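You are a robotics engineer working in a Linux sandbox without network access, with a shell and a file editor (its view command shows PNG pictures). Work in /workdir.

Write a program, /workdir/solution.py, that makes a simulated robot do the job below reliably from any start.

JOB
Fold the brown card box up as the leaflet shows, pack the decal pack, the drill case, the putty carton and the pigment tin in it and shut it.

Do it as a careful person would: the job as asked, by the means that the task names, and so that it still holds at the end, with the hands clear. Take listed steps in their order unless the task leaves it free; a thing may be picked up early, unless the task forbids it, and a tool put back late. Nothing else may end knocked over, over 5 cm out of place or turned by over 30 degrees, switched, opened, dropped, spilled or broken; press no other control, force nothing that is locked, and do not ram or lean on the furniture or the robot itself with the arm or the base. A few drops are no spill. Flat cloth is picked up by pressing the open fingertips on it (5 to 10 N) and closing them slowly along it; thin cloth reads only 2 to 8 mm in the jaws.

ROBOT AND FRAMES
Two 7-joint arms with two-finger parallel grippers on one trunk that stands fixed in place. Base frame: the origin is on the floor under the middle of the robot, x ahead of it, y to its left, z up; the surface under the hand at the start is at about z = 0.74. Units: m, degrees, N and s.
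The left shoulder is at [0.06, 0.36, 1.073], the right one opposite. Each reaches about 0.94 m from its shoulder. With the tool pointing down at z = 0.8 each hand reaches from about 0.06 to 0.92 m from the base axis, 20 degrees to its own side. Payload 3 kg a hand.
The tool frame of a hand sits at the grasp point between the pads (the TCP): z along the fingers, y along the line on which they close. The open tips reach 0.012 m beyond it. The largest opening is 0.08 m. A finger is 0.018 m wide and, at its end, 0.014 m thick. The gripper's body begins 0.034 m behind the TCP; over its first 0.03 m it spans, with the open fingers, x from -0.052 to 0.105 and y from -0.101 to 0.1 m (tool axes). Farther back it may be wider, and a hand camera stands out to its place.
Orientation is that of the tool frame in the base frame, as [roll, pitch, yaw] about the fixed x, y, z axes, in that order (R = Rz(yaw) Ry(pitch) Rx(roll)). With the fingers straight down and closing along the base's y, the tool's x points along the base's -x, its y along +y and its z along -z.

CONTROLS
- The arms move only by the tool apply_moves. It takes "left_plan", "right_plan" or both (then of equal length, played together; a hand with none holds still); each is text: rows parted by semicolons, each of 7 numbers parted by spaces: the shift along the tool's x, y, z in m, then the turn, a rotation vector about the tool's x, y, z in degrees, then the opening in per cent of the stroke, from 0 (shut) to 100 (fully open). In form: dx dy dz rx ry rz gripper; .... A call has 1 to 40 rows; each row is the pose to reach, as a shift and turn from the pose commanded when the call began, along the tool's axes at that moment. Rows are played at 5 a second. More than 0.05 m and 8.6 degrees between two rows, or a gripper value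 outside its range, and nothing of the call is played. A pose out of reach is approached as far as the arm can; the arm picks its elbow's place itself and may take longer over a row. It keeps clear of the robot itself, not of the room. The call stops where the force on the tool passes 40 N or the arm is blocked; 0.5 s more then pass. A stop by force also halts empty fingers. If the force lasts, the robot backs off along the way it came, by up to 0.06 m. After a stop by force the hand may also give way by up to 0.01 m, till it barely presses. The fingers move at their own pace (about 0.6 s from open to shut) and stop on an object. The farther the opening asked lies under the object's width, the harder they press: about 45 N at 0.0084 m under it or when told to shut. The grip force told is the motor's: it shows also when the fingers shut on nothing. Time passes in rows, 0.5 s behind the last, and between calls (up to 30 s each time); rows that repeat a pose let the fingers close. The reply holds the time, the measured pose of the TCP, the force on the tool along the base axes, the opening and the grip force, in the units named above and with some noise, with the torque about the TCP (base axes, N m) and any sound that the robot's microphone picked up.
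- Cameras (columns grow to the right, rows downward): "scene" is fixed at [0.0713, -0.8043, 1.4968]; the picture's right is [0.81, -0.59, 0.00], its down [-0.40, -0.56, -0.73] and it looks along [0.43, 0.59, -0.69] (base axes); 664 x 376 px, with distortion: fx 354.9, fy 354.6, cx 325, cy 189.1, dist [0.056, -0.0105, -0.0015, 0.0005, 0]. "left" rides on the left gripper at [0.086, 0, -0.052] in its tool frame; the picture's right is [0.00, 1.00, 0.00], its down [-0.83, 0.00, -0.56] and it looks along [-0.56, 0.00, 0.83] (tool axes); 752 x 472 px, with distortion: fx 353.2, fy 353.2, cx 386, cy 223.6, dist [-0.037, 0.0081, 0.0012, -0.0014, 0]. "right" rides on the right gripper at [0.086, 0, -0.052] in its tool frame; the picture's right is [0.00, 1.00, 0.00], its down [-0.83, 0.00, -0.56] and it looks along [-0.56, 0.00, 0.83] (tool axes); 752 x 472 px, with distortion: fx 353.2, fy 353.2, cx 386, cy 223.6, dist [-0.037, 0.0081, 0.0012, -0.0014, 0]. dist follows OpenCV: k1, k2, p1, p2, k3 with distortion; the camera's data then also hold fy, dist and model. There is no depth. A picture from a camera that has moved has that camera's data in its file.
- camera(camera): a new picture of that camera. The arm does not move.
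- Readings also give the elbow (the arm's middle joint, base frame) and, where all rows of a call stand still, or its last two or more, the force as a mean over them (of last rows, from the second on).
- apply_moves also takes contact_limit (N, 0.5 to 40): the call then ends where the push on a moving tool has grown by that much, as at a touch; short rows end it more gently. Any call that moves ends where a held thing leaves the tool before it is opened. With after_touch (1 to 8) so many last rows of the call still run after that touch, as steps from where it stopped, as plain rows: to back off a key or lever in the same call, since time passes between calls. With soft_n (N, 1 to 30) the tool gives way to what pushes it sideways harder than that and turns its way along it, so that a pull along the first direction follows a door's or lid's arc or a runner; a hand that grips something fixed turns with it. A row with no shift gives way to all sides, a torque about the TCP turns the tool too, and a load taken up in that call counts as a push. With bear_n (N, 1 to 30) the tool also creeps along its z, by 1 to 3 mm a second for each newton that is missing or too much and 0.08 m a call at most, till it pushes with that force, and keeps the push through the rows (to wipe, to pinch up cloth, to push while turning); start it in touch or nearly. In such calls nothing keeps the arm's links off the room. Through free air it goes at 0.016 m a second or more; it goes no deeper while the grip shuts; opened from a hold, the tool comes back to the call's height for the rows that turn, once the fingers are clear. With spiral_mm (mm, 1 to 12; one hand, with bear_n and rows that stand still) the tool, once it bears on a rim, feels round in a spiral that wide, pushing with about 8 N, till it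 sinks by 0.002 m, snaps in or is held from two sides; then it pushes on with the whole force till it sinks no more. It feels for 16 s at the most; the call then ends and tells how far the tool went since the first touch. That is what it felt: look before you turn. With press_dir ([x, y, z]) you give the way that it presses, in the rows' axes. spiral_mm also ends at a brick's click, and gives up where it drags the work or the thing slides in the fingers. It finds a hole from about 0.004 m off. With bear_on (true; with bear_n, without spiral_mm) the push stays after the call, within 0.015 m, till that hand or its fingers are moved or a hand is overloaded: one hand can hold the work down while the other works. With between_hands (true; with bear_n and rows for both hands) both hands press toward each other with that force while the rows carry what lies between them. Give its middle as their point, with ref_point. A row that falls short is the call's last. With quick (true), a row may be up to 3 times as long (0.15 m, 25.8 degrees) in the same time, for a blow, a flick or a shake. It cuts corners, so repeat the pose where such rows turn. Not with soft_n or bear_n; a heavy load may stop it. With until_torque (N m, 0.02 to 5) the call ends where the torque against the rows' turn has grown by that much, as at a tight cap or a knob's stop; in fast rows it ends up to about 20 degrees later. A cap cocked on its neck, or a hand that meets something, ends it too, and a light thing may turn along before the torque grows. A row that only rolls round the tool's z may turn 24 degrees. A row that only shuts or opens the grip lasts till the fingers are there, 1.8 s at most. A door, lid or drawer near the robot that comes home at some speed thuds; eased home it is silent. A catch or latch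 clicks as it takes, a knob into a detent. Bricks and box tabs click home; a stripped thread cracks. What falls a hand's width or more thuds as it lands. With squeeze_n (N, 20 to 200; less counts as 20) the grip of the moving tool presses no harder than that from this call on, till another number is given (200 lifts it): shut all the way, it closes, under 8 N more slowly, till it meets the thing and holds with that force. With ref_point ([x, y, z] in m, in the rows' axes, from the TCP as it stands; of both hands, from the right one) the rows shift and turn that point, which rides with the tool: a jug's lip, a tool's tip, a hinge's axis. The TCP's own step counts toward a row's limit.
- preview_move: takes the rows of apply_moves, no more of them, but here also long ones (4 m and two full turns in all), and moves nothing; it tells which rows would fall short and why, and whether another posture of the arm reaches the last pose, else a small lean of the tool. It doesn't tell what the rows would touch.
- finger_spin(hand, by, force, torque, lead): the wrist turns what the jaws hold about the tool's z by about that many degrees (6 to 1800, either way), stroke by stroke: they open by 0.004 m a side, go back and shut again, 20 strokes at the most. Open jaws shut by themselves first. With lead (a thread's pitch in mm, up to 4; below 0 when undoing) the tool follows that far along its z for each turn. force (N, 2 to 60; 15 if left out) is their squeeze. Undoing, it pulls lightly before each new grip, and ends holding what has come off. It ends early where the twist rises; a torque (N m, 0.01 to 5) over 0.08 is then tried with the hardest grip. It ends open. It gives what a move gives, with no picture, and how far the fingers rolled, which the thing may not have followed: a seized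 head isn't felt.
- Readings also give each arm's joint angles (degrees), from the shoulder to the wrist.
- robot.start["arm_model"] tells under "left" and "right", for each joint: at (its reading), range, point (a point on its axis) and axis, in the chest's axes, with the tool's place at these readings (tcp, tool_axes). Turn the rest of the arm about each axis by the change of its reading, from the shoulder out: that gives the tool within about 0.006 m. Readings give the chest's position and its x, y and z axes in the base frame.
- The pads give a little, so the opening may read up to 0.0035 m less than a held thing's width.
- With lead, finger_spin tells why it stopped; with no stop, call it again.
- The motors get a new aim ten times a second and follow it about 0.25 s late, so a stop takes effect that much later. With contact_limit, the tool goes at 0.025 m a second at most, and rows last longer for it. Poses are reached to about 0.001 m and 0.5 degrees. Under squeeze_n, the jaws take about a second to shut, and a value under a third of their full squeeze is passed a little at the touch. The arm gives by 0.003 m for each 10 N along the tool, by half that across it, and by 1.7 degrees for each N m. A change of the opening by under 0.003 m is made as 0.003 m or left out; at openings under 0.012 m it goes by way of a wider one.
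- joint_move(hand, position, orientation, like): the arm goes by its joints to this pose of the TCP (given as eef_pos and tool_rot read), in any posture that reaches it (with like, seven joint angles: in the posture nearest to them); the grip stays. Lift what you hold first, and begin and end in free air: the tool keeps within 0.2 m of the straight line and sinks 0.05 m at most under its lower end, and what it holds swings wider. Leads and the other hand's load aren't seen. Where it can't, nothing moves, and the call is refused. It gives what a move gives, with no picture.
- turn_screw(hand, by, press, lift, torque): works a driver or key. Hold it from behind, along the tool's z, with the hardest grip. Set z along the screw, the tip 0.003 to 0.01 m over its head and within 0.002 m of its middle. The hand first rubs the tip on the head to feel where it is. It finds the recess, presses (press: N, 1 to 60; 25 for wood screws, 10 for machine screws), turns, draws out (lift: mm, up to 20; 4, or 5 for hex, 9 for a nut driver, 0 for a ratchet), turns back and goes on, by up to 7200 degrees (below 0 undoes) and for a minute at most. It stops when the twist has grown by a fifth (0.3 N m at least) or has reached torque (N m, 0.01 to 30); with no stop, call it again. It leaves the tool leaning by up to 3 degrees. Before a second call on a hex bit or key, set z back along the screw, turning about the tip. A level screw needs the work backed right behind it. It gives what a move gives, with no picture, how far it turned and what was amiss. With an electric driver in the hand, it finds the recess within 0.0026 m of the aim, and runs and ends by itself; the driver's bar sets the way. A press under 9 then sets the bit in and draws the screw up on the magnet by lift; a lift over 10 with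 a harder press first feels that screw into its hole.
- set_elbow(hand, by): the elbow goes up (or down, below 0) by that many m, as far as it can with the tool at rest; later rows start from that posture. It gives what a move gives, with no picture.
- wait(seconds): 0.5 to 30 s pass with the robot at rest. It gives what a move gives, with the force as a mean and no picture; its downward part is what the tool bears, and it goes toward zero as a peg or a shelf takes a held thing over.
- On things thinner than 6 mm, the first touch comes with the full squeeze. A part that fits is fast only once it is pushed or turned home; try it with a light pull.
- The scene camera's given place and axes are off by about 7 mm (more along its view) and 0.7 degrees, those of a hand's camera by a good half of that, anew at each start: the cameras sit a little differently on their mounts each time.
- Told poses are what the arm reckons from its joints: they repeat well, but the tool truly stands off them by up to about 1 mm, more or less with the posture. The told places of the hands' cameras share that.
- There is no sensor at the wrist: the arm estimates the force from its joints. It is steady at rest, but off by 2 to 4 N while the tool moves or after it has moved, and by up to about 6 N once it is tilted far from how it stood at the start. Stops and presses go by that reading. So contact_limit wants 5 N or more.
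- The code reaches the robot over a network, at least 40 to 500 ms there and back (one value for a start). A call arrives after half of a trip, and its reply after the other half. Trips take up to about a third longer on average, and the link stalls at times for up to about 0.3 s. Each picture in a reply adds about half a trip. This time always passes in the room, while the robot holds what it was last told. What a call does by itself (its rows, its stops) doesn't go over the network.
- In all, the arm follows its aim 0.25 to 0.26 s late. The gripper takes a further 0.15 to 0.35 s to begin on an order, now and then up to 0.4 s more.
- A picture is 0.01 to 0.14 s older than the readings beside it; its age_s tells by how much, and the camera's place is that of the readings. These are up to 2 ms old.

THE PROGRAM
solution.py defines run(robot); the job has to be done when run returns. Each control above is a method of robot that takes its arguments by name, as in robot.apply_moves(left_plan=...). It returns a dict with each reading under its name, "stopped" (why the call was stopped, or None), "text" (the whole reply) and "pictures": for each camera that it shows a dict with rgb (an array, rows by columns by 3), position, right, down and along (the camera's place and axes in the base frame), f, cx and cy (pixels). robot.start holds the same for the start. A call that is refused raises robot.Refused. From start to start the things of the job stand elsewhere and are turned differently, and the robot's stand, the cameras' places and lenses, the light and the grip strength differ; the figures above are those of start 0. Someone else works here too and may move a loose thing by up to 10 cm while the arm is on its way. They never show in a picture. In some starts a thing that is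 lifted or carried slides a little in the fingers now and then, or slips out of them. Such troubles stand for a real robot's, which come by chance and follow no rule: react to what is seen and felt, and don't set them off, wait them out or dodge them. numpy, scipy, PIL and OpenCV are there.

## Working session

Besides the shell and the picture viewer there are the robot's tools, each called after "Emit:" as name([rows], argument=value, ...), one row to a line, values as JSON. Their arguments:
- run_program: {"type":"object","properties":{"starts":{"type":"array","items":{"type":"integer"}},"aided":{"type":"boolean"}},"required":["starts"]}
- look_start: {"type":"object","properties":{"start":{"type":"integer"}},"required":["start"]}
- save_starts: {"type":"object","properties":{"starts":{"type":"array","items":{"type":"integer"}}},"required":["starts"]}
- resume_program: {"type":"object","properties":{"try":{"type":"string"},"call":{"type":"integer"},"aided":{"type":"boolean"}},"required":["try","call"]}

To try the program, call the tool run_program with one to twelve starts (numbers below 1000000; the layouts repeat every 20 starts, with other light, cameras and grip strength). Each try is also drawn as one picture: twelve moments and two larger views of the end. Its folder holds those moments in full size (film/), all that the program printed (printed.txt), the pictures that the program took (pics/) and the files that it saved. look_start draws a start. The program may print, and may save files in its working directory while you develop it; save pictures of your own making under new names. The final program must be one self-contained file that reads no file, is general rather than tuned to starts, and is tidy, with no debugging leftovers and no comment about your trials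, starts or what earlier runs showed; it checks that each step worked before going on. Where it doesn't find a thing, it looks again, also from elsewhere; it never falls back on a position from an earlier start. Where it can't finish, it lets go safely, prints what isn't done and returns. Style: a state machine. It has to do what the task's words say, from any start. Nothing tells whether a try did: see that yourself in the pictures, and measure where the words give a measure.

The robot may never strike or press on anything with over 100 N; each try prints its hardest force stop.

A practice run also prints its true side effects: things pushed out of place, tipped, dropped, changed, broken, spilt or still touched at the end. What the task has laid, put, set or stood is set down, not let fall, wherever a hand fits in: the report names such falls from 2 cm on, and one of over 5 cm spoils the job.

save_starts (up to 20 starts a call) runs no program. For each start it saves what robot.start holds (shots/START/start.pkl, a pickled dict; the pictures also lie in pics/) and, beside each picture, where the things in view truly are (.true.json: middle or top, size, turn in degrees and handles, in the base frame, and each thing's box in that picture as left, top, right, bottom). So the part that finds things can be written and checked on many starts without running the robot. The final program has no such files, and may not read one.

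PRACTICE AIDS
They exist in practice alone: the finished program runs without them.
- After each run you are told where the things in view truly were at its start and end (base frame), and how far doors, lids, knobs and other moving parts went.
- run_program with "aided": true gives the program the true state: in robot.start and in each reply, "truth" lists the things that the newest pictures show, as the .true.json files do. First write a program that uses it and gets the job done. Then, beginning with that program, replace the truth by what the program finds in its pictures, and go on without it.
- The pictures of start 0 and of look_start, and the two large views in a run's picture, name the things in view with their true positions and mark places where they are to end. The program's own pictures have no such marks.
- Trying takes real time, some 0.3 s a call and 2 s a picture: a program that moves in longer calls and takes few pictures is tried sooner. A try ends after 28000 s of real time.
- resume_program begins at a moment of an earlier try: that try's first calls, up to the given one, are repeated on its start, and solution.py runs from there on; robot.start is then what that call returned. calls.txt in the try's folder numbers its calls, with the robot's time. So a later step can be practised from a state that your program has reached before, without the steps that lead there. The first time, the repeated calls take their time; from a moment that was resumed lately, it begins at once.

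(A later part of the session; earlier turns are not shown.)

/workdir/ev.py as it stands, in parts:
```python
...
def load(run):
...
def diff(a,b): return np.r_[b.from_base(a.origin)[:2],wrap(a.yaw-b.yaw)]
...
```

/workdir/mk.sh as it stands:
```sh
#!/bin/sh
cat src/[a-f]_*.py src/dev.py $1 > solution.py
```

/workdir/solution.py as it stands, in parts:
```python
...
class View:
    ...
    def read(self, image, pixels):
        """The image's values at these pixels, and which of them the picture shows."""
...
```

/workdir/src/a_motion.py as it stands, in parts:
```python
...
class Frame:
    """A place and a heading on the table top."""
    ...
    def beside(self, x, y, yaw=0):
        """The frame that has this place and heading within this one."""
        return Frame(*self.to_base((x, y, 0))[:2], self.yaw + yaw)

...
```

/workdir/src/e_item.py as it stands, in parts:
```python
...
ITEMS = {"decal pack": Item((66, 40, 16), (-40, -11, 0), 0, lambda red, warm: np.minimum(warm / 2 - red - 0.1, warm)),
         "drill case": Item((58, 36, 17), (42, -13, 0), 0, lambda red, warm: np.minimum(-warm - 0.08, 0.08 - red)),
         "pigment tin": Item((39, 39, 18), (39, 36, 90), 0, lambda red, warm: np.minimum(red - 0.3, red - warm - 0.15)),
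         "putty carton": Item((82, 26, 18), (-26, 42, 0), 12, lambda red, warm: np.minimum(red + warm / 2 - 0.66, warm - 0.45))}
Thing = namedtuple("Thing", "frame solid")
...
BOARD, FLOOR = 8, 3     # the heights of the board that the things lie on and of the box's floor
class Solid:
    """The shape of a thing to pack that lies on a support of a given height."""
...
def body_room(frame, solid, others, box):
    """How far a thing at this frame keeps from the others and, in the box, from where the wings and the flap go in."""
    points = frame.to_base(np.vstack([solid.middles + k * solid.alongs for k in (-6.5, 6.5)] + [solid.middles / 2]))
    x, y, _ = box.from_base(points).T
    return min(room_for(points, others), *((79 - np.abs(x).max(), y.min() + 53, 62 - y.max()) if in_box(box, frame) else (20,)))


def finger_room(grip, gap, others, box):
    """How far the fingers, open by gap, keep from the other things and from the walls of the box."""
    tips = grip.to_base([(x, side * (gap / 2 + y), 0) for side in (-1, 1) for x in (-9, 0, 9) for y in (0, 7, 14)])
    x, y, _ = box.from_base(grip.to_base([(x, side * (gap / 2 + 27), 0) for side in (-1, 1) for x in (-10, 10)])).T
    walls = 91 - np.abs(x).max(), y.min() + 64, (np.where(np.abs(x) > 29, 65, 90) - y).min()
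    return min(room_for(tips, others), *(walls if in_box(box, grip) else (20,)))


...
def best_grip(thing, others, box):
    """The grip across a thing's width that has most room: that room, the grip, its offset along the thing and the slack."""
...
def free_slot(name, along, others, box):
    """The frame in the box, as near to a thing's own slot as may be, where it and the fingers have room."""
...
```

```bash
cd /workdir && cat src/e_card.py; cat ev.py mock.py off.py
```

```text
def both(line):
    return [line, [(-x, y) for x, y in line]]


def panel_table():
    """Each panel of the flat blank: its parent, the two ends of its crease and its cut edges."""
    panels = {
        ("front wall", 0): (None, [(92, -71.5), (-92, -71.5)], both([(92, -71.5), (92, -124.7)])),
        ("wall top", 0): (("front wall", 0), [(90, -124.7), (-90, -124.7)], both([(90, -124.7), (89, -132)])),
        ("inner wall", 0): (("wall top", 0), [(89, -132), (-89, -132)], both([(89, -132), (86, -182), (68, -182)])
                            + both([(66, -186), (34, -186)]) + [[(32, -182), (-32, -182)]]),
        ("back wall", 0): (None, [(-92, 71.5), (92, 71.5)], both([(92, 71.5), (92, 125)])),
        ("lid", 0): (("back wall", 0), [(-87, 125), (87, 125)], []),
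        ("flap", 0): (("lid", 0), [(-82, 257), (82, 257)], [[(82, 257), (81, 282), (71, 303.5), (-71, 303.5), (-81, 282), (-82, 257)]])}
    for side in (-1, 1):
        def flipped(line, end=1):
            return [(side * x, end * y) for x, y in line]

        panels["side wall", side] = None, flipped([(91.5, 68.3), (91.5, -68.3)])[::side], [flipped([(144.5, -68.3), (144.5, 68.3)])]
        panels["wing", side] = ("lid", 0), flipped([(87, 252), (87, 131)])[::side], [
            flipped([(87, 131), (110, 148), (126, 171), (132, 190), (132, 236), (87, 252)])]
        for name, end in (("back ear", 1), ("front ear", -1)):
            panels[name, side] = ("side wall", side), flipped([(94.5, 68.3), (143.5, 68.3)], end)[::side * end], [
                flipped([(94.5, 68.3), (94.5, 127.5), (133.5, 127.5), (143.5, 107.5), (143.5, 68.3)], end)]
    return panels


def pieces_of(lines, height=1.5, length=19):
    """The middles and directions of short pieces of level lines."""
    lines = [np.c_[line, np.full(len(line), height)] for line in lines]
    pieces = [(a + (b - a) * (k + 0.5) / n, unit(b - a)) for line in lines for a, b in zip(line, line[1:])
              for n in [round(np.linalg.norm(b - a) / length)] for k in range(n)]
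    return np.array(pieces).reshape(-1, 2, 3).transpose(1, 0, 2)


def outline_of(key):
    _, crease, cuts = PANELS[key]
    corners = crease + sum(cuts, []) + sum((other[1] for other in PANELS.values() if other[0] == key), [])
    return cv2.convexHull(np.float32(corners))[:, 0].astype(float)


def family(key):
    """A panel and all that hang on it."""
    return [key] + [child for other in PANELS if PANELS[other][0] == key for child in family(other)]


UP = np.array([0, 0, 1.0])
PANELS = panel_table()
OUTLINES = {key: outline_of(key) for key in PANELS} | {None: np.array([(92, 72), (-92, 72), (-92, -72), (92, -72)], float)}
PIECES = {key: (pieces_of([crease]), pieces_of(cuts)) for key, (_, crease, cuts) in PANELS.items()}
SLOTS = pieces_of(both([(32, -64.5), (68, -64.5)]), 3)


class Card:
    """The card with its panels at given angles, in the frame of the box; those that are unsure don't count as edges."""

    radius = 170

    def __init__(self, angles, unsure=(), bent=()):
        self.unsure, self.flat = unsure, {key: abs(angles[key]) < 10 and key not in bent for key in PANELS}
        self.places = {None: (np.eye(3), np.zeros(3))}
        for key, (parent, crease, _) in PANELS.items():
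            first, last = np.c_[crease, (1.5, 1.5)]
            axes, shift = self.places[parent]
            folded = axes @ turn(angles[key] * unit(last - first))
            self.places[key] = folded, shift + (axes - folded) @ first

    def lines(self, eye):
        """The pieces of edges that show from eye: their middles, directions and whether they are flat creases."""
        found = [(*SLOTS, False)]
        for key in PANELS:
            if key in self.unsure:
                continue
            (axes, shift), (crease, (middles, alongs)) = self.places[key], PIECES[key]
            seen, out = (eye - shift) @ axes, alongs[:, [1, 0, 2]] * (1, -1, 0)
            out *= np.sign((out[:, :2] * (middles[:, :2] - OUTLINES[key].mean(0))).sum(1, keepdims=True))
            behind = (out * (seen - middles)).sum(1, keepdims=True) < 0.05 * np.linalg.norm(seen - middles, axis=1, keepdims=True)
            found.append((shift + (middles + behind * 1.5 * np.sign(seen[2]) * UP) @ axes.T, alongs @ axes.T, False))
            faces, flat = np.array([axes[:, 2], self.places[PANELS[key][0]][0][:, 2]]), self.flat[key]
            middles = shift + crease[0] @ axes.T
            inside = all(faces @ (eye - middles[0]) > 0)
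            if inside or not flat:
                corner = 1.5 * faces.sum(0) / max(1 + faces[0] @ faces[1], 0.5) * (1 if inside else -0.8)
                found.append((middles + corner, crease[1] @ axes.T, flat))
        middles, alongs = (np.vstack([part[k] for part in found]) for k in (0, 1))
        shown = ~self.hides(middles, eye)
        return middles[shown], alongs[shown], np.concatenate([np.full(len(part[0]), part[2]) for part in found])[shown]

    def hides(self, points, eye):
        hidden = np.zeros(len(points), bool)
        for key, (axes, shift) in self.places.items():
            near, far, outline = (points - shift) @ axes, (eye - shift) @ axes, OUTLINES[key]
            share = (1.5 - near[:, 2]) / (far[2] - near[:, 2] + 1e-9)
            hits, sides = (near + share[:, None] * (far - near))[:, None, :2] - outline, np.roll(outline, -1, 0) - outline
            hidden |= (share > 0.004) & (share < 1) & (sides[:, 0] * hits[..., 1] > sides[:, 1] * hits[..., 0]).all(1)
        return hidden

    @staticmethod
    def image(view):
        return view.logs

    @staticmethod
    def evidence(colour, flat):
        """A flat crease is a faint dark line; an edge is any sharp step or line."""
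        step = 3.1 * (gaussian_filter1d(colour, 2.4, 1, order=1) - gaussian_filter1d(colour, 7, 1, order=1))
        edge = np.sqrt((step ** 2 + (9 * gaussian_filter1d(colour, 3, 1, order=2)) ** 2).mean(2))
        edge = gaussian_filter1d(edge / (edge + 0.025), 1.5)
        dark = 36 * gaussian_filter1d(colour.mean(2), 6, order=2)
        return np.where(flat[:, None], 0.4 * dark / (np.abs(dark) + 0.015), edge - gaussian_filter1d(edge, 12))


def profiles(view, frame, shape, reach):
    """How much each piece of a shape's edges looks like an edge or a crease at offsets across it, in steps of half a mm.

    Gives the middles of the pieces that the picture shows, their pixels, the pixel step of 1 mm across them and the evidence.
    """
    middles, alongs, flat = shape.lines(frame.from_base(view.eye))
    first, pixels, last = (view.pixels(frame.to_base(middles + k * alongs)) for k in (-7, 0, 7))
    run = last - first
    length = np.linalg.norm(run, axis=1, keepdims=True) + 1e-9
    size = np.linalg.norm(frame.to_base(middles) - view.eye, axis=1, keepdims=True) / view.picture["f"]
    across = run[:, ::-1] * (1, -1) / length / size
    offsets = np.arange(-reach - 8, reach + 8.1, 0.5)
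    spots = pixels[:, None, None] + run[:, None, None] * np.linspace(-0.55, 0.55, 9)[:, None, None] + across[:, None, None] * offsets[:, None]
    values, shown = view.read(shape.image(view), spots)
    evidence = shape.evidence(values.mean(1), flat) * shown.all(1)
    good = shown[:, :, len(offsets) // 2].all(1) & (length * size > 4)[:, 0]
    return middles[good], pixels[good], across[good], evidence[good, 16:-16]


def vote(views, frame, shape, reach, swing):
    """The frame within reach and swing of this one at which a shape's edges show best, with their summed and mean evidence."""
    shifts = np.linspace(-reach, reach, 21)
    moves = np.stack(np.meshgrid(shifts, shifts, np.linspace(-swing, swing, 11)), -1).reshape(-1, 3)
    span = int(reach + shape.radius * np.radians(swing) + 3)
    found = [profiles(view, frame, shape, span) for view in views]
    pivot, score = np.vstack([part[0] for part in found] + [[0, 0, 0]]).mean(0), np.zeros(len(moves))
    for view, (middles, pixels, across, evidence) in zip(views, found):
        steps = (1, 0, 0), (0, 1, 0), np.radians(np.cross(UP, middles - pivot))
        slopes = np.array([((view.pixels(frame.to_base(middles + step)) - pixels) * across).sum(1) for step in steps])
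        places = np.rint(2 * (span + moves @ np.nan_to_num(slopes / (across ** 2).sum(1)))).astype(int)
        score += evidence[np.arange(len(evidence)), np.clip(places, 0, 4 * span)].sum(1)
    x, y, yaw = moves[score.argmax()]
    return (Frame(*frame.to_base(pivot + (x, y, 0) - turn((0, 0, yaw)) @ pivot)[:2], frame.yaw + yaw),
            score.max(), score.max() / max(sum(len(part[0]) for part in found), 1))


def edge_marks(view, frame, shape, reach=3):
    """The marks for fit() of the edges that show within reach of where the shape has them."""
    middles, pixels, across, evidence = profiles(view, frame, shape, reach)
    peak = np.clip(evidence.argmax(1), 1, 4 * reach - 1)
    before, top, after = (evidence[np.arange(len(peak)), peak + k] for k in (-1, 0, 1))
    off = peak / 2 - reach + 0.25 * (after - before) / np.maximum(2 * top - before - after, 1e-9)
    found = (top > 0.05) & (top >= before) & (top >= after)
    return middles[found], (pixels + across * off[:, None])[found], (across / (across ** 2).sum(1, keepdims=True))[found]


def support(views, box, angles, bent):
    """How well the pictures bear out the card with its panels at these angles. Edges that fall together count once."""
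    card, total = Card(angles, bent=bent), 0
    for view in views:
        middles, pixels, across, evidence = profiles(view, box, card, 1)
        normals, apart = across / (across ** 2).sum(1, keepdims=True), pixels[None] - pixels[:, None]
        beside, along = (np.abs((apart * way[:, None]).sum(2)) for way in (normals, normals[:, ::-1] * (1, -1)))
        shared = np.clip(2 - beside / 2, 0, 1) * np.clip(1 - along / 19, 0, 1) * (np.abs(normals @ across.T) > 0.9)
        raised = np.interp(middles[:, 2], (5, 20), (0, 1))      # a raised edge stands out; a flat one may be a mere shadow
        gains = np.minimum(evidence.mean(1), 0.11 + 0.14 * raised) - 0.03 - 0.06 * raised
        total += np.sum(gains / np.maximum(shared.sum(1) - 0.2, 1))
    return total


def read_angles(views, box, angles, loose):
    """The angles that the pictures bear out best, the loose panels being tried one after the other, and their support."""
    def score(trial):
        return support(views, box, trial, loose) - sum(0.3 * min(abs(trial[key] - loose[key][0]) / 25, 1) for key in loose)

    for key, (_, low, high) in loose.items():
        angles = max((angles | {key: angle} for angle in np.r_[angles[key], np.arange(low, high + 1, 3)]), key=score)
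        angles = max((angles | {key: angles[key] + change} for change in (0, -1, 1, -2, 2)), key=score)
    return angles, score(angles)
import pickle,glob,sys,time
for f in sorted(glob.glob('src/[a-e]_*.py')): exec(open(f).read())
np.set_printoptions(precision=1,suppress=True,linewidth=200)
LR={1:'right ',-1:'left ',0:''}
def hname(k): return {'side wall':LR[k[1]]+'side','wing':LR[k[1]]+'lid wing','flap':'lid flap'}.get(k[0],LR[k[1]]+k[0])
def tframe(T,seen):
    t=T['brown card box']; f=Frame(1000*t['centre'][0],1000*t['centre'][1],t['yaw'])
    P=np.array([f.from_base(1000*np.array(T[n]['centre'])) for n in('brown card box','lid','lid flap','back wall','front wall','wall top','inner wall') if n in seen] or [(0,0,0)])
    if np.ptp(P[:,1])<90: return f
    k,c=np.polyfit(P[:,1],P[:,0],1); return Frame(*f.to_base((c,0,0))[:2],f.yaw-np.clip(np.degrees(k),-.5,.5))
def load(run):
    v=pickle.load(open('runs/'+run+'/views.pkl','rb')); fixes=dict([p for p in v if p.get('fixes')][-1]['fixes']); out=[]
    for i,p in enumerate(v):
        st=p['state']; h=p['cam']
        G={k:((1000*np.array(st[k+'_eef_pos']),Rotation.from_euler('xyz',st[k+'_tool_rot'],degrees=True).as_matrix()),1000*st[k+'_finger_gap']) for k in HANDS}
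        w=View(p,h,G,fixes,'put' in p['tag'] and not p['tried']); w.i=i; w.tag=p['tag']; w.p=p
        T=dict(p['all']); seen=[t['name'].replace('brown card box ','') for t in p['truth'] or []]
        if i+1<len(v) and v[i+1]['state'] is st: T.update(v[i+1]['all'])
        w.T,w.seen=T,seen; w.true=tframe(T,seen) if 'brown card box' in T else None
        w.angles={k:T.get(hname(k),{}).get('now',0) for k in PANELS}; out.append(w)
    return out
def diff(a,b): return np.r_[b.from_base(a.origin)[:2],wrap(a.yaw-b.yaw)]
def draw(w,box,angles,sc=1.,keys=None):
    im=cv2.resize(np.uint8(np.clip(w.rgb*150/np.percentile(w.rgb,60),0,255))[...,::-1],None,fx=sc,fy=sc,interpolation=cv2.INTER_CUBIC)
    m,a,flat=(keys or Card(angles)).lines(box.from_base(w.eye))
    for p,q,f in zip(w.pixels(box.to_base(m-4*a)),w.pixels(box.to_base(m+4*a)),flat):
        if np.isfinite(p+q).all(): cv2.line(im,np.int32(((p+.5)*sc-.5)*16),np.int32(((q+.5)*sc-.5)*16),(255,255,0) if f else (0,255,0),1,cv2.LINE_AA,4)
    cv2.putText(im,'%d %s'%(w.i,w.tag),(4,16),0,.5,(0,255,255),1); return im
def sheet(ims,n):
    ims=list(ims)
    while len(ims)%n: ims.append(ims[0]*0)
    cv2.imwrite('v/a.png',np.vstack([np.hstack(ims[i:i+n]) for i in range(0,len(ims),n)]))
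import sys,pickle,numpy as np,kin
from scipy.spatial.transform import Rotation as Rot
class Mock:
    class Refused(Exception): pass
    def __init__(s,start,box=None,quiet=False):
        d=pickle.load(open(f'shots/{start}/start.pkl','rb')); s.d=d; s.quiet=quiet
        s.truth=[t for t in pickle.load(open('layouts.pkl','rb'))[start].values() if not t['name'].startswith('brown card box ')]
        if box:
            for t in s.truth:
                if t['name']=='brown card box': t['centre']=[box[0]/1000,box[1]/1000,.741]; t['yaw']=box[2]
        s.q={h:np.array(d[h+'_joint angles']) for h in('left','right')}
        s.p={h:(np.array(d[h+'_eef_pos']),Rot.from_euler('xyz',d[h+'_tool_rot'],degrees=True).as_matrix()) for h in s.q}
        s.g={h:.08 for h in s.q}; s.open=dict(s.g); s.t=0; s.n=0; s.log=[]; s.cloud=[]; s.S={h:kin.spheres(h,s.q[h],.08) for h in s.q}
        s.start=s.reply(); s.start['pictures']=d['pictures']
    def reply(s):
        r=dict(stopped=None,text='',time_s=s.t,truth=s.truth)
        for h in s.q:
            r[h+'_eef_pos']=s.p[h][0]; r[h+'_tool_rot']=Rot.from_matrix(s.p[h][1]).as_euler('xyz',degrees=True)
            z=(s.p[h][0]+.012*s.p[h][1][:,2])[2]*1000-740
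            r[h+'_finger_gap']=s.g[h] or (s.open[h]-.013 if s.open[h]>.037 and z>15.5 and z<18.5 and s.t>250 else .009 if z>33 else .003); r[h+'_ft_force']=np.array([0,0,max(0,3-z)/.38]); r[h+'_joint angles']=s.q[h]; r[h+'_finger_force']=0
        return r
    def camera(s,camera):
        s.t+=.3; s.n+=1; p,R=s.p[camera]; pic=dict(s.d['pictures'][camera])
        pic.update(position=p+R@[.086,0,-.052],right=R@[0,1,0],down=R@[-.83,0,-.56],along=R@[-.56,0,.83])
        return dict(pictures={camera:pic},truth=s.truth,text='')
    def wait(s,seconds): s.t+=seconds+.3; s.n+=1; return s.reply()
    def apply_moves(s,**a):
        s.n+=1
        rows={h:np.array([[float(v) for v in r.split()] for r in a[h+'_plan'].split(';')]) for h in s.q if h+'_plan' in a}
        p0=dict(s.p); n=len(next(iter(rows.values()))); err=0; hh=lk=9; lim=99
        for i in range(n):
            for h in rows:
                r=rows[h][i]; p=p0[h][0]+p0[h][1]@r[:3]; R=p0[h][1]@Rot.from_rotvec(r[3:6],degrees=True).as_matrix()
                assert np.linalg.norm(p-s.p[h][0])<.0501 and Rot.from_matrix(R.T@s.p[h][1]).magnitude()<np.radians(8.6)
                s.p[h]=(p,R); s.g[h]=r[6]*.0008; s.open[h]=s.g[h] or s.open[h]
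                s.q[h],e=kin.ik(h,p,R,s.q[h],it=20); err=max(err,e); s.S[h]=kin.spheres(h,s.q[h],s.g[h]); s.cloud.append((s.n,s.S[h][0]))
                lim=min(lim,(s.q[h]-kin.LO).min(),(kin.HI-s.q[h]).min())
            (A,ta),(B,tb)=s.S['left'],s.S['right']
            d=np.linalg.norm(A[:,None,:3]-B[None,:,:3],axis=2)-A[:,3,None]-B[None,:,3]
            ha=np.array([t[0]>=6 for t in ta]); hb=np.array([t[0]>=6 for t in tb]); m=ha[:,None]&hb[None]
            hh=min(hh,d[m].min()); lk=min(lk,d[~m].min())
        s.t+=n*.2+.8
        s.log.append((s.n,n,err*1000,hh*1000,lk*1000,lim))
        return s.reply()
def play(start,box,quiet=False):
    import off,glob
    vs=off.load(sorted(glob.glob('runs/063_start%d'%(start+20))+glob.glob('runs/015_start%d'%start))[-1])
    top=[v for v in vs if v.tag and 'survey' in v.tag] or vs[:2]
    table=off.Table(top+off.start_views(start,vs[0].fixes),off.true_frame([v for v in top if v.hand=='right'][0]))
    m=Mock(start,box,quiet); g={}; exec(open('solution.py').read(),g); g['MOCK']=table; m.tags=[]
    g['Spy'].show=lambda s,tag,*a,**k: m.tags.append((s.n,m.t,tag)); g['Spy'].save=lambda s:0
    g['Folder'].pad_off=lambda *a:(0,0); g['Arms'].untwist=lambda *a:0
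    g['run'](m); return m
if __name__=='__main__':
    m=play(int(sys.argv[1]),[float(a) for a in sys.argv[2:5]] if len(sys.argv)>4 else None)
    o=[];last=0
    for n,t,tag in m.tags:
        L=np.array([l for l in m.log if last<l[0]<=n] or [(0,0,0,99,99,99)]); last=n
        bad=('ik%.0f '%L[:,2].max())*bool(L[:,2].max()>2)+('h%.0f '%L[:,3].min())*bool(L[:,3].min()<25)+('l%.0f '%L[:,4].min())*bool(L[:,4].min()<25)
        if bad: o.append('#%d %s: %s'%(n,tag,bad))
    print(sys.argv[1],round(m.t),'; '.join(o)[:700]); pickle.dump(m.cloud,open('cloud.pkl','wb'))
import pickle,glob,time,sys
for f in sorted(glob.glob('src/[ab]_*.py')): exec(open(f).read())
np.set_printoptions(precision=1,suppress=True,linewidth=200)
def load(run):
    v=pickle.load(open(run+'/views.pkl','rb')); fixes={h:np.zeros(6) for h in HANDS}; out=[]
    for p in v:
        if p['cam']=='scene': continue
        st=p['state']; h=p['cam']
        pose=(1000*np.array(st[h+'_eef_pos']),Rotation.from_euler('xyz',st[h+'_tool_rot'],degrees=True).as_matrix())
        w=View(p,h,pose,1000*st[h+'_finger_gap'],fixes); w.truth={t['name'].replace('brown card box ',''):t for t in p['truth'] or []}; w.tag=p.get('tag'); out.append(w)
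    return out
def true_frame(w):
    t=w.truth['brown card box']; return Frame(1000*t['centre'][0],1000*t['centre'][1],t['yaw'])
def diff(a,b): return np.r_[b.from_base(a.origin)[:2],wrap(a.yaw-b.yaw)]
def start_views(s,fixes):
    d=pickle.load(open(f'shots/{s}/start.pkl','rb'))
    return [View(d['pictures'][h],h,(1000*np.array(d[h+'_eef_pos']),Rotation.from_euler('xyz',d[h+'_tool_rot'],degrees=True).as_matrix()),80,fixes) for h in HANDS]
```

```bash
cd /workdir && ./mk.sh e27.py && cat > lint.py <<'E'
import ast,sys,builtins,symtable
src=open(sys.argv[1]).read(); tree=ast.parse(src)
top=symtable.symtable(src,'x','exec'); G={s.get_name() for s in top.get_symbols() if s.is_assigned() or s.is_imported() or s.is_namespace()}
used=set()
def walk(t):
    for s in t.get_symbols():
        if s.is_referenced() and (s.is_global() or t is top):
            used.add(s.get_name())
            if s.get_name() not in G and not hasattr(builtins,s.get_name()): print('undefined',s.get_name(),'in',t.get_name())
        if t is not top and t.get_type()=='function' and s.is_local() and not s.is_referenced() and not s.is_parameter() and s.get_name()!='_':
            if not any(s.get_name() in [x.get_name() for x in c.get_symbols()] for c in t.get_children()): print('unused local',s.get_name(),'in',t.get_name())
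    for c in t.get_children(): walk(c)
walk(top); print('unused globals',sorted(G-used))
attrs={n.attr for n in ast.walk(tree) if isinstance(n,ast.Attribute) and isinstance(n.ctx,ast.Load)}
strs={n.value for n in ast.walk(tree) if isinstance(n,ast.Constant) and isinstance(n.value,str)}
for c in ast.walk(tree):
    if isinstance(c,ast.ClassDef):
        for f in c.body:
            if isinstance(f,ast.FunctionDef) and f.name not in attrs|strs and not f.name.startswith('__'): print('unused method',c.name,f.name)
print('unread attrs',sorted({n.attr for n in ast.walk(tree) if isinstance(n,ast.Attribute) and isinstance(n.ctx,ast.Store)}-attrs))
print('longest line',max(map(len,src.split('\n'))),'lines',src.count('\n'))
E
python3 lint.py solution.py; grep -rh "other arm" runs/07*/log.txt | head -3; python3 - <<'E'
import pickle
v=pickle.load(open('runs/072_start20/views.pkl','rb')); print(v[-1]['state'].keys()); print([(i,p['cam'],p['tag']) for i,p in enumerate(v)][-26:])
E
```

```text
unused local done in move
unused local rest in move
unused local side in __init__
unused local trial in misses
unused local pose in misses
undefined s in top
undefined z in top
undefined lean in top
undefined how in top
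unused local on_lid in back_wall
unused local k in genexpr
unused local view in vote
unused local pixels in vote
unused local card in search
unused local possible in sight
unused local side in choose_opener
unused globals ['_', 'outline_of', 'run']
unread attrs []
longest line 221 lines 1736
   >> 89 ['left hand out of reach, approached as far as the arm can: row 4 (row 4: the arm would meet the other arm; short by 0.017 m and 0.0']
   >> 90 ['left hand out of reach, approached as far as the arm can: row 4 (row 4: the arm would meet the other arm; short by 0.006 m and 0.0']
   >> 91 ['left hand out of reach, approached as far as the arm can: row 4 (row 4: the arm would meet the other arm; short by 0.007 m and 0.0']
dict_keys(['stopped', 'time_s', 'left_eef_pos', 'left_tool_rot', 'left_ft_force', 'left_ft_torque', 'left_finger_gap', 'left_finger_force', 'left_joint angles', 'left_elbow', 'right_eef_pos', 'right_tool_rot', 'right_ft_force', 'right_ft_torque', 'right_finger_gap', 'right_finger_force', 'right_joint angles', 'right_elbow', "left joints allow a turn about the tool's z of", "right joints allow a turn about the tool's z of", 'chest position', 'chest axes', 'stops so far'])
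[(43, 'left', "178 find_box [('wing', 1)]"), (44, 'right', "179 find_box [('wing', 1)]"), (45, 'right', "182 grip [('wing', 1)]"), (46, 'right', "190 fold [('wing', 1)]"), (47, 'right', "193 grip [('wing', -1)]"), (48, 'right', "200 fold [('wing', -1)]"), (49, 'right', "206 fold [('flap', 0)]"), (50, 'left', "216 find_box [('back wall', 0)]"), (51, 'right', "217 find_box [('back wall', 0)]"), (52, 'left', "220 pick [('decal pack', 0)]"), (53, 'right', "221 pick [('decal pack', 0)]"), (54, 'left', "223 pick [('decal pack', 0)]"), (55, 'left', "227 put [('decal pack', 0)]"), (56, 'left', "230 put [('decal pack', 0)]"), (57, 'left', "232 pick [('drill case', 0)]"), (58, 'left', "236 put [('drill case', 0)]"), (59, 'left', "239 put [('drill case', 0)]"), (60, 'left', "241 pick [('pigment tin', 0)]"), (61, 'left', "245 put [('pigment tin', 0)]"), (62, 'left', "248 put [('pigment tin', 0)]"), (63, 'left', "250 pick [('putty carton', 0)]"), (64, 'left', "254 put [('putty carton', 0)]"), (65, 'left', "257 put [('putty carton', 0)]"), (66, 'left', "259 shut [('lid', 0)]"), (67, 'left', "271 find_box [('lid', 0)]"), (68, 'right', "272 find_box [('lid', 0)]")]
```

```bash
cd /workdir && cat > t33.py <<'E'
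from ev import *
box=Frame(520,-150,181); others=[]
for name in ITEMS:
    t=time.time(); f=free_slot(name,ITEMS[name].grip,others,box); s=Solid(name,FLOOR)
    print(name,diff(f,box),ITEMS[name].slot,'body',round(body_room(f,s,others,box),1),'fing',round(finger_room(f.beside(ITEMS[name].grip,0),s.width+7,others,box),1),round(time.time()-t,2))
    others.append(Thing(f,s))
L=pickle.load(open('layouts.pkl','rb'))
for k in range(20):
    T=L[k]; th={n:Thing(Frame(1000*T[n]['centre'][0],1000*T[n]['centre'][1],T[n]['yaw']),Solid(n,BOARD)) for n in ITEMS if n in T}
    o=[]
    for n in list(th):
        me=th.pop(n); r=best_grip(me,list(th.values()),box); o.append('%s room %.0f yaw %.0f al %d sl %d'%(n[:3],r[0],r[1].yaw,r[2],r[3]))
    print(k,' | '.join(o))
E
python3 t33.py
```

```text
decal pack [-40. -11.   0.] (-40, -11, 0) body 6.0 fing 2.5 0.13
drill case [ 42. -13.   0.] (42, -13, 0) body 8.0 fing 2.5 0.16
pigment tin [ 39.  36. -90.] (39, 36, 90) body 6.1 fing 2.0 0.18
putty carton [-26.  42.   0.] (-26, 42, 0) body 5.2 fing 2.5 0.22
0 dec room 8 yaw 126 al 0 sl 12 | dri room 20 yaw 135 al 0 sl 12 | pig room 20 yaw 135 al 0 sl 12 | put room 20 yaw 133 al 12 sl 12
1 dec room 8 yaw 79 al 0 sl 12 | dri room 20 yaw 88 al 0 sl 12 | pig room 20 yaw 135 al 0 sl 12 | put room 20 yaw 86 al 12 sl 12
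2 dec room 10 yaw 209 al 0 sl 12 | dri room 20 yaw 218 al 0 sl 12 | pig room 20 yaw 135 al 0 sl 12 | put room 20 yaw 216 al 12 sl 12
3 dec room 8 yaw 168 al 0 sl 12 | dri room 20 yaw 177 al 0 sl 12 | pig room 20 yaw 135 al 0 sl 12 | put room 20 yaw 175 al 12 sl 12
4 dec room 8 yaw 90 al 0 sl 12 | dri room 20 yaw 99 al 0 sl 12 | pig room 20 yaw 135 al 0 sl 12 | put room 20 yaw 97 al 12 sl 12
5 dec room 9 yaw 108 al 0 sl 12 | dri room 20 yaw 117 al 0 sl 12 | pig room 20 yaw 135 al 0 sl 12 | put room 20 yaw 115 al 12 sl 12
6 dec room 9 yaw 85 al 0 sl 12 | dri room 20 yaw 94 al 0 sl 12 | pig room 20 yaw 135 al 0 sl 12 | put room 20 yaw 92 al 12 sl 12
7 dec room 8 yaw 181 al 0 sl 12 | dri room 20 yaw 190 al 0 sl 12 | pig room 20 yaw 135 al 0 sl 12 | put room 20 yaw 188 al 12 sl 12
8 dec room 9 yaw 85 al 0 sl 12 | dri room 20 yaw 94 al 0 sl 12 | pig room 20 yaw 135 al 0 sl 12 | put room 20 yaw 92 al 12 sl 12
9 dec room 9 yaw 166 al 0 sl 12 | dri room 20 yaw 175 al 0 sl 12 | pig room 20 yaw 135 al 0 sl 12 | put room 20 yaw 173 al 12 sl 12
10 dec room 8 yaw 83 al 0 sl 12 | dri room 20 yaw 92 al 0 sl 12 | pig room 20 yaw 135 al 0 sl 12 | put room 20 yaw 90 al 12 sl 12
11 dec room 9 yaw 70 al 0 sl 12 | dri room 20 yaw 79 al 0 sl 12 | pig room 20 yaw 135 al 0 sl 12
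12 dec room 8 yaw 173 al 0 sl 12 | dri room 20 yaw 182 al 0 sl 12 | pig room 20 yaw 135 al 0 sl 12 | put room 20 yaw 180 al 12 sl 12
13 dec room 7 yaw 90 al 0 sl 12 | dri room 20 yaw 99 al 0 sl 12 | pig room 20 yaw 135 al 0 sl 12 | put room 20 yaw 97 al 12 sl 12
14 dec room 8 yaw 194 al 0 sl 12 | dri room 20 yaw 203 al 0 sl 12 | pig room 20 yaw 135 al 0 sl 12 | put room 20 yaw 201 al 12 sl 12
15 dec room 8 yaw 86 al 0 sl 12 | dri room 20 yaw 95 al 0 sl 12 | pig room 20 yaw 135 al 0 sl 12 | put room 20 yaw 93 al 12 sl 12
16 dec room 8 yaw 77 al 0 sl 12 | dri room 20 yaw 86 al 0 sl 12 | pig room 20 yaw 135 al 0 sl 12 | put room 20 yaw 84 al 12 sl 12
17 dec room 13 yaw 79 al 0 sl 12 | put room 20 yaw 86 al 12 sl 12
18 dec room 8 yaw 171 al 0 sl 12 | dri room 20 yaw 180 al 0 sl 12 | pig room 20 yaw 135 al 0 sl 12 | put room 20 yaw 178 al 12 sl 12
19 dec room 8 yaw 173 al 0 sl 12 | dri room 20 yaw 182 al 0 sl 12 | pig room 20 yaw 135 al 0 sl 12 | put room 20 yaw 180 al 12 sl 12
```

Emit:
run_program(starts=[42,44], aided=true)

```text
start 42: the program ran to its end; ended at 842 s after 324 calls; force stops 2, the hardest at 40 N; side effects: none; picture: runs/073_start42/film.png
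truly, at the start (base frame, m): brown card box middle [0.481, -0.178, 0.741], turned 160.0 degrees; decal pack middle [0.484, 0.256, 0.756], turned 29.0 degrees; brown card box inside top [0.48, -0.179, 0.743], turned 160.0 degrees; drill case middle [0.553, 0.224, 0.756], turned 38.0 degrees; putty carton middle [0.456, 0.319, 0.757], turned 36.0 degrees; pigment tin middle [0.528, 0.143, 0.757], turned 33.0 degrees; supplies board middle [0.506, 0.242, 0.744], turned 33.0 degrees; box leaflet middle [0.815, -0.153, 0.873], turned -90.0 degrees; brown card box left side middle [0.592, -0.218, 0.741], turned to -0.0 degrees (shut 90.0, open 0.0); brown card box left front ear middle [0.625, -0.126, 0.741], turned to -0.0 degrees (shut 90.0, open 0.0); brown card box left back ear middle [0.559, -0.31, 0.741], turned to 0.0 degrees (shut 90.0, open 0.0); brown card box front wall middle [0.514, -0.085, 0.741], turned to -0.0 degrees (shut 90.0, open 0.0); brown card box wall top middle [0.524, -0.057, 0.741], turned to -0.0 degrees (shut 90.0, open 0.0); brown card box inner wall middle [0.534, -0.03, 0.741], turned to -0.0 degrees (shut 90.0, open 0.0); brown card box back wall middle [0.448, -0.27, 0.741], turned to -0.0 degrees (shut 90.0, open 0.0); brown card box left lid wing middle [0.516, -0.397, 0.741], turned to 0.0 degrees (shut 90.0, open 0.0)
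truly, at the end (base frame, m): brown card box middle [0.523, -0.183, 0.741], turned -180.0 degrees; brown card box wall top middle [0.523, -0.114, 0.795], turned to 76.9 degrees (shut 90.0, open 0.0); brown card box lid middle [0.523, -0.19, 0.792], turned to 94.2 degrees (shut 90.0, open 0.0); brown card box inner wall middle [0.523, -0.118, 0.77], turned to 103.3 degrees (shut 90.0, open 0.0); brown card box front wall middle [0.523, -0.111, 0.768], turned to 89.7 degrees (shut 90.0, open 0.0); brown card box lid flap middle [0.523, -0.122, 0.768], turned to 84.1 degrees (shut 90.0, open 0.0); brown card box right front ear middle [0.46, -0.115, 0.768], turned to 89.6 degrees (shut 90.0, open 0.0); brown card box right lid wing middle [0.44, -0.188, 0.772], turned to 100.0 degrees (shut 90.0, open 0.0); brown card box left lid wing middle [0.607, -0.187, 0.772], turned to 99.6 degrees (shut 90.0, open 0.0); brown card box right side middle [0.431, -0.184, 0.768], turned to 89.7 degrees (shut 90.0, open 0.0); brown card box left side middle [0.615, -0.182, 0.768], turned to 89.6 degrees (shut 90.0, open 0.0); brown card box back wall middle [0.524, -0.256, 0.768], turned to 87.8 degrees (shut 90.0, open 0.0); box leaflet middle [0.815, -0.153, 0.873], turned -90.0 degrees; supplies board middle [0.506, 0.242, 0.744], turned 33.0 degrees
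truly, parts that move: brown card box left side turns from 90 (shut) to 0 (open) degrees: -0 at the start, -0 to 149 on the way, 89.6 at the end; brown card box left front ear turns from 90 (shut) to 0 (open) degrees: -0 at the start, -29.6 to 166.8 on the way, 89.6 at the end; brown card box left back ear turns from 90 (shut) to 0 (open) degrees: 0 at the start, -30 to 165.1 on the way, 89.7 at the end; brown card box front wall turns from 90 (shut) to 0 (open) degrees: -0 at the start, -0.3 to 90.6 on the way, 89.7 at the end; brown card box wall top turns from 90 (shut) to 0 (open) degrees: -0 at the start, -0.7 to 97.9 on the way, 76.9 at the end; brown card box inner wall turns from 90 (shut) to 0 (open) degrees: -0 at the start, -0 to 109.1 on the way, 103.3 at the end; brown card box back wall turns from 90 (shut) to 0 (open) degrees: -0 at the start, -0.4 to 90.7 on the way, 87.8 at the end; brown card box left lid wing turns from 90 (shut) to 0 (open) degrees: 0 at the start, 0 to 172 on the way, 99.6 at the end
fold: a move ended early (stopped in row 23 (left hand): the force on the tool passed its limit at 40 N (the readings are from after the stop))
fold: a move ended early (out of reach)
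fold: a move ended early (stopped in row 4 (right hand): the force on the tool passed its limit at 40 N (the readings are from after the stop))
put: a move ended early (stopped in row 9 (left hand): the held thing left the tool)
pick: nothing of the right width is in the fingers
The box is folded, packed and shut.

start 44: the program ran to its end; ended at 558 s after 232 calls; force stops 5, the hardest at 40 N; side effects: none; picture: runs/073_start44/film.png
truly, at the start (base frame, m): brown card box middle [0.448, -0.187, 0.741], turned 165.0 degrees; decal pack middle [0.62, 0.138, 0.756], turned -90.0 degrees; brown card box inside top [0.447, -0.189, 0.743], turned 165.0 degrees; drill case middle [0.559, 0.093, 0.756], turned -81.0 degrees; putty carton middle [0.689, 0.133, 0.757], turned -83.0 degrees; pigment tin middle [0.5, 0.154, 0.757], turned -86.0 degrees; supplies board middle [0.597, 0.126, 0.744], turned -86.0 degrees; brown card box back wall middle [0.423, -0.282, 0.741], turned to -0.0 degrees (shut 90.0, open 0.0); brown card box left back ear middle [0.537, -0.312, 0.741], turned to 0.0 degrees (shut 90.0, open 0.0); brown card box left side middle [0.562, -0.217, 0.741], turned to -0.0 degrees (shut 90.0, open 0.0); brown card box lid middle [0.399, -0.372, 0.741], turned to -0.0 degrees (shut 90.0, open 0.0); brown card box front wall middle [0.473, -0.092, 0.741], turned to -0.0 degrees (shut 90.0, open 0.0); brown card box right back ear middle [0.309, -0.251, 0.741], turned to 0.0 degrees (shut 90.0, open 0.0); brown card box right side middle [0.333, -0.157, 0.741], turned to -0.0 degrees (shut 90.0, open 0.0); brown card box left lid wing middle [0.502, -0.402, 0.741], turned to 0.0 degrees (shut 90.0, open 0.0); brown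 card box left front ear middle [0.587, -0.123, 0.741], turned to -0.0 degrees (shut 90.0, open 0.0)
truly, at the end (base frame, m): brown card box middle [0.499, -0.227, 0.742], turned -171.0 degrees; decal pack middle [0.62, 0.138, 0.756], turned -90.0 degrees; brown card box inside top [0.499, -0.228, 0.743], turned -171.0 degrees; drill case middle [0.559, 0.093, 0.756], turned -81.0 degrees; putty carton middle [0.689, 0.133, 0.757], turned -83.0 degrees; pigment tin middle [0.5, 0.154, 0.757], turned -86.0 degrees; brown card box inner wall middle [0.478, -0.089, 0.786], turned to 5.1 degrees (shut 90.0, open 0.0); brown card box lid middle [0.527, -0.416, 0.742], turned to 0.0 degrees (shut 90.0, open 0.0); brown card box left front ear middle [0.553, -0.151, 0.77], turned to 92.9 degrees (shut 90.0, open 0.0); brown card box right front ear middle [0.426, -0.17, 0.769], turned to 92.8 degrees (shut 90.0, open 0.0); brown card box wall top middle [0.48, -0.104, 0.761], turned to 36.4 degrees (shut 90.0, open 0.0); brown card box front wall middle [0.484, -0.131, 0.75], turned to 18.4 degrees (shut 90.0, open 0.0); brown card box back wall middle [0.513, -0.324, 0.742], turned to -0.0 degrees (shut 90.0, open 0.0); brown card box lid flap middle [0.54, -0.503, 0.742], turned to 1.1 degrees (shut 90.0, open 0.0); brown card box left back ear middle [0.572, -0.283, 0.77], turned to 93.1 degrees (shut 90.0, open 0.0); brown card box right back ear middle [0.446, -0.302, 0.769], turned to 92.6 degrees (shut 90.0, open 0.0)
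truly, parts that move: brown card box back wall turns from 90 (shut) to 0 (open) degrees: -0 at the start, -0.5 to 2.8 on the way, -0 at the end; brown card box left back ear turns from 90 (shut) to 0 (open) degrees: 0 at the start, -30.3 to 164.2 on the way, 93.1 at the end; brown card box left side turns from 90 (shut) to 0 (open) degrees: -0 at the start, -0 to 149.1 on the way, 85.2 at the end; brown card box lid turns from 90 (shut) to 0 (open) degrees: -0 at the start, -0.1 to 1.9 on the way, 0 at the end; brown card box front wall turns from 90 (shut) to 0 (open) degrees: -0 at the start, -0.2 to 63.8 on the way, 18.4 at the end; brown card box right back ear turns from 90 (shut) to 0 (open) degrees: 0 at the start, -44.9 to 163.3 on the way, 92.6 at the end; brown card box right side turns from 90 (shut) to 0 (open) degrees: -0 at the start, -0 to 153 on the way, 88.5 at the end; brown card box left lid wing turns from 90 (shut) to 0 (open) degrees: 0 at the start, 0 to 0.8 on the way, 0.8 at the end
find_box: a move ended early (stopped in row 2 (right hand): the force on the tool passed its limit at 40 N (the readings are from after the stop))
fold: a move ended early (stopped in row 27 (right hand): the force on the tool passed its limit at 40 N (the readings are from after the stop))
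fold: a move ended early (out of reach)
fold: a move ended early (stopped in row 26 (right hand): the force on the tool passed its limit at 40 N (the readings are from after the stop))
fold: a move ended early (stopped in row 23 (right hand): the force on the tool passed its limit at 40 N (the readings are from after the stop))
fold: a move ended early (stopped in row 25 (right hand): the force on the tool passed its limit at 40 N (the readings are from after the stop))
fold: the inner wall is not in the fingers
fold: the inner wall is not in the fingers
Not done: front wall, inner wall, wing, flap, back wall, decal pack, drill case, pigment tin, putty carton, lid, lid press
```

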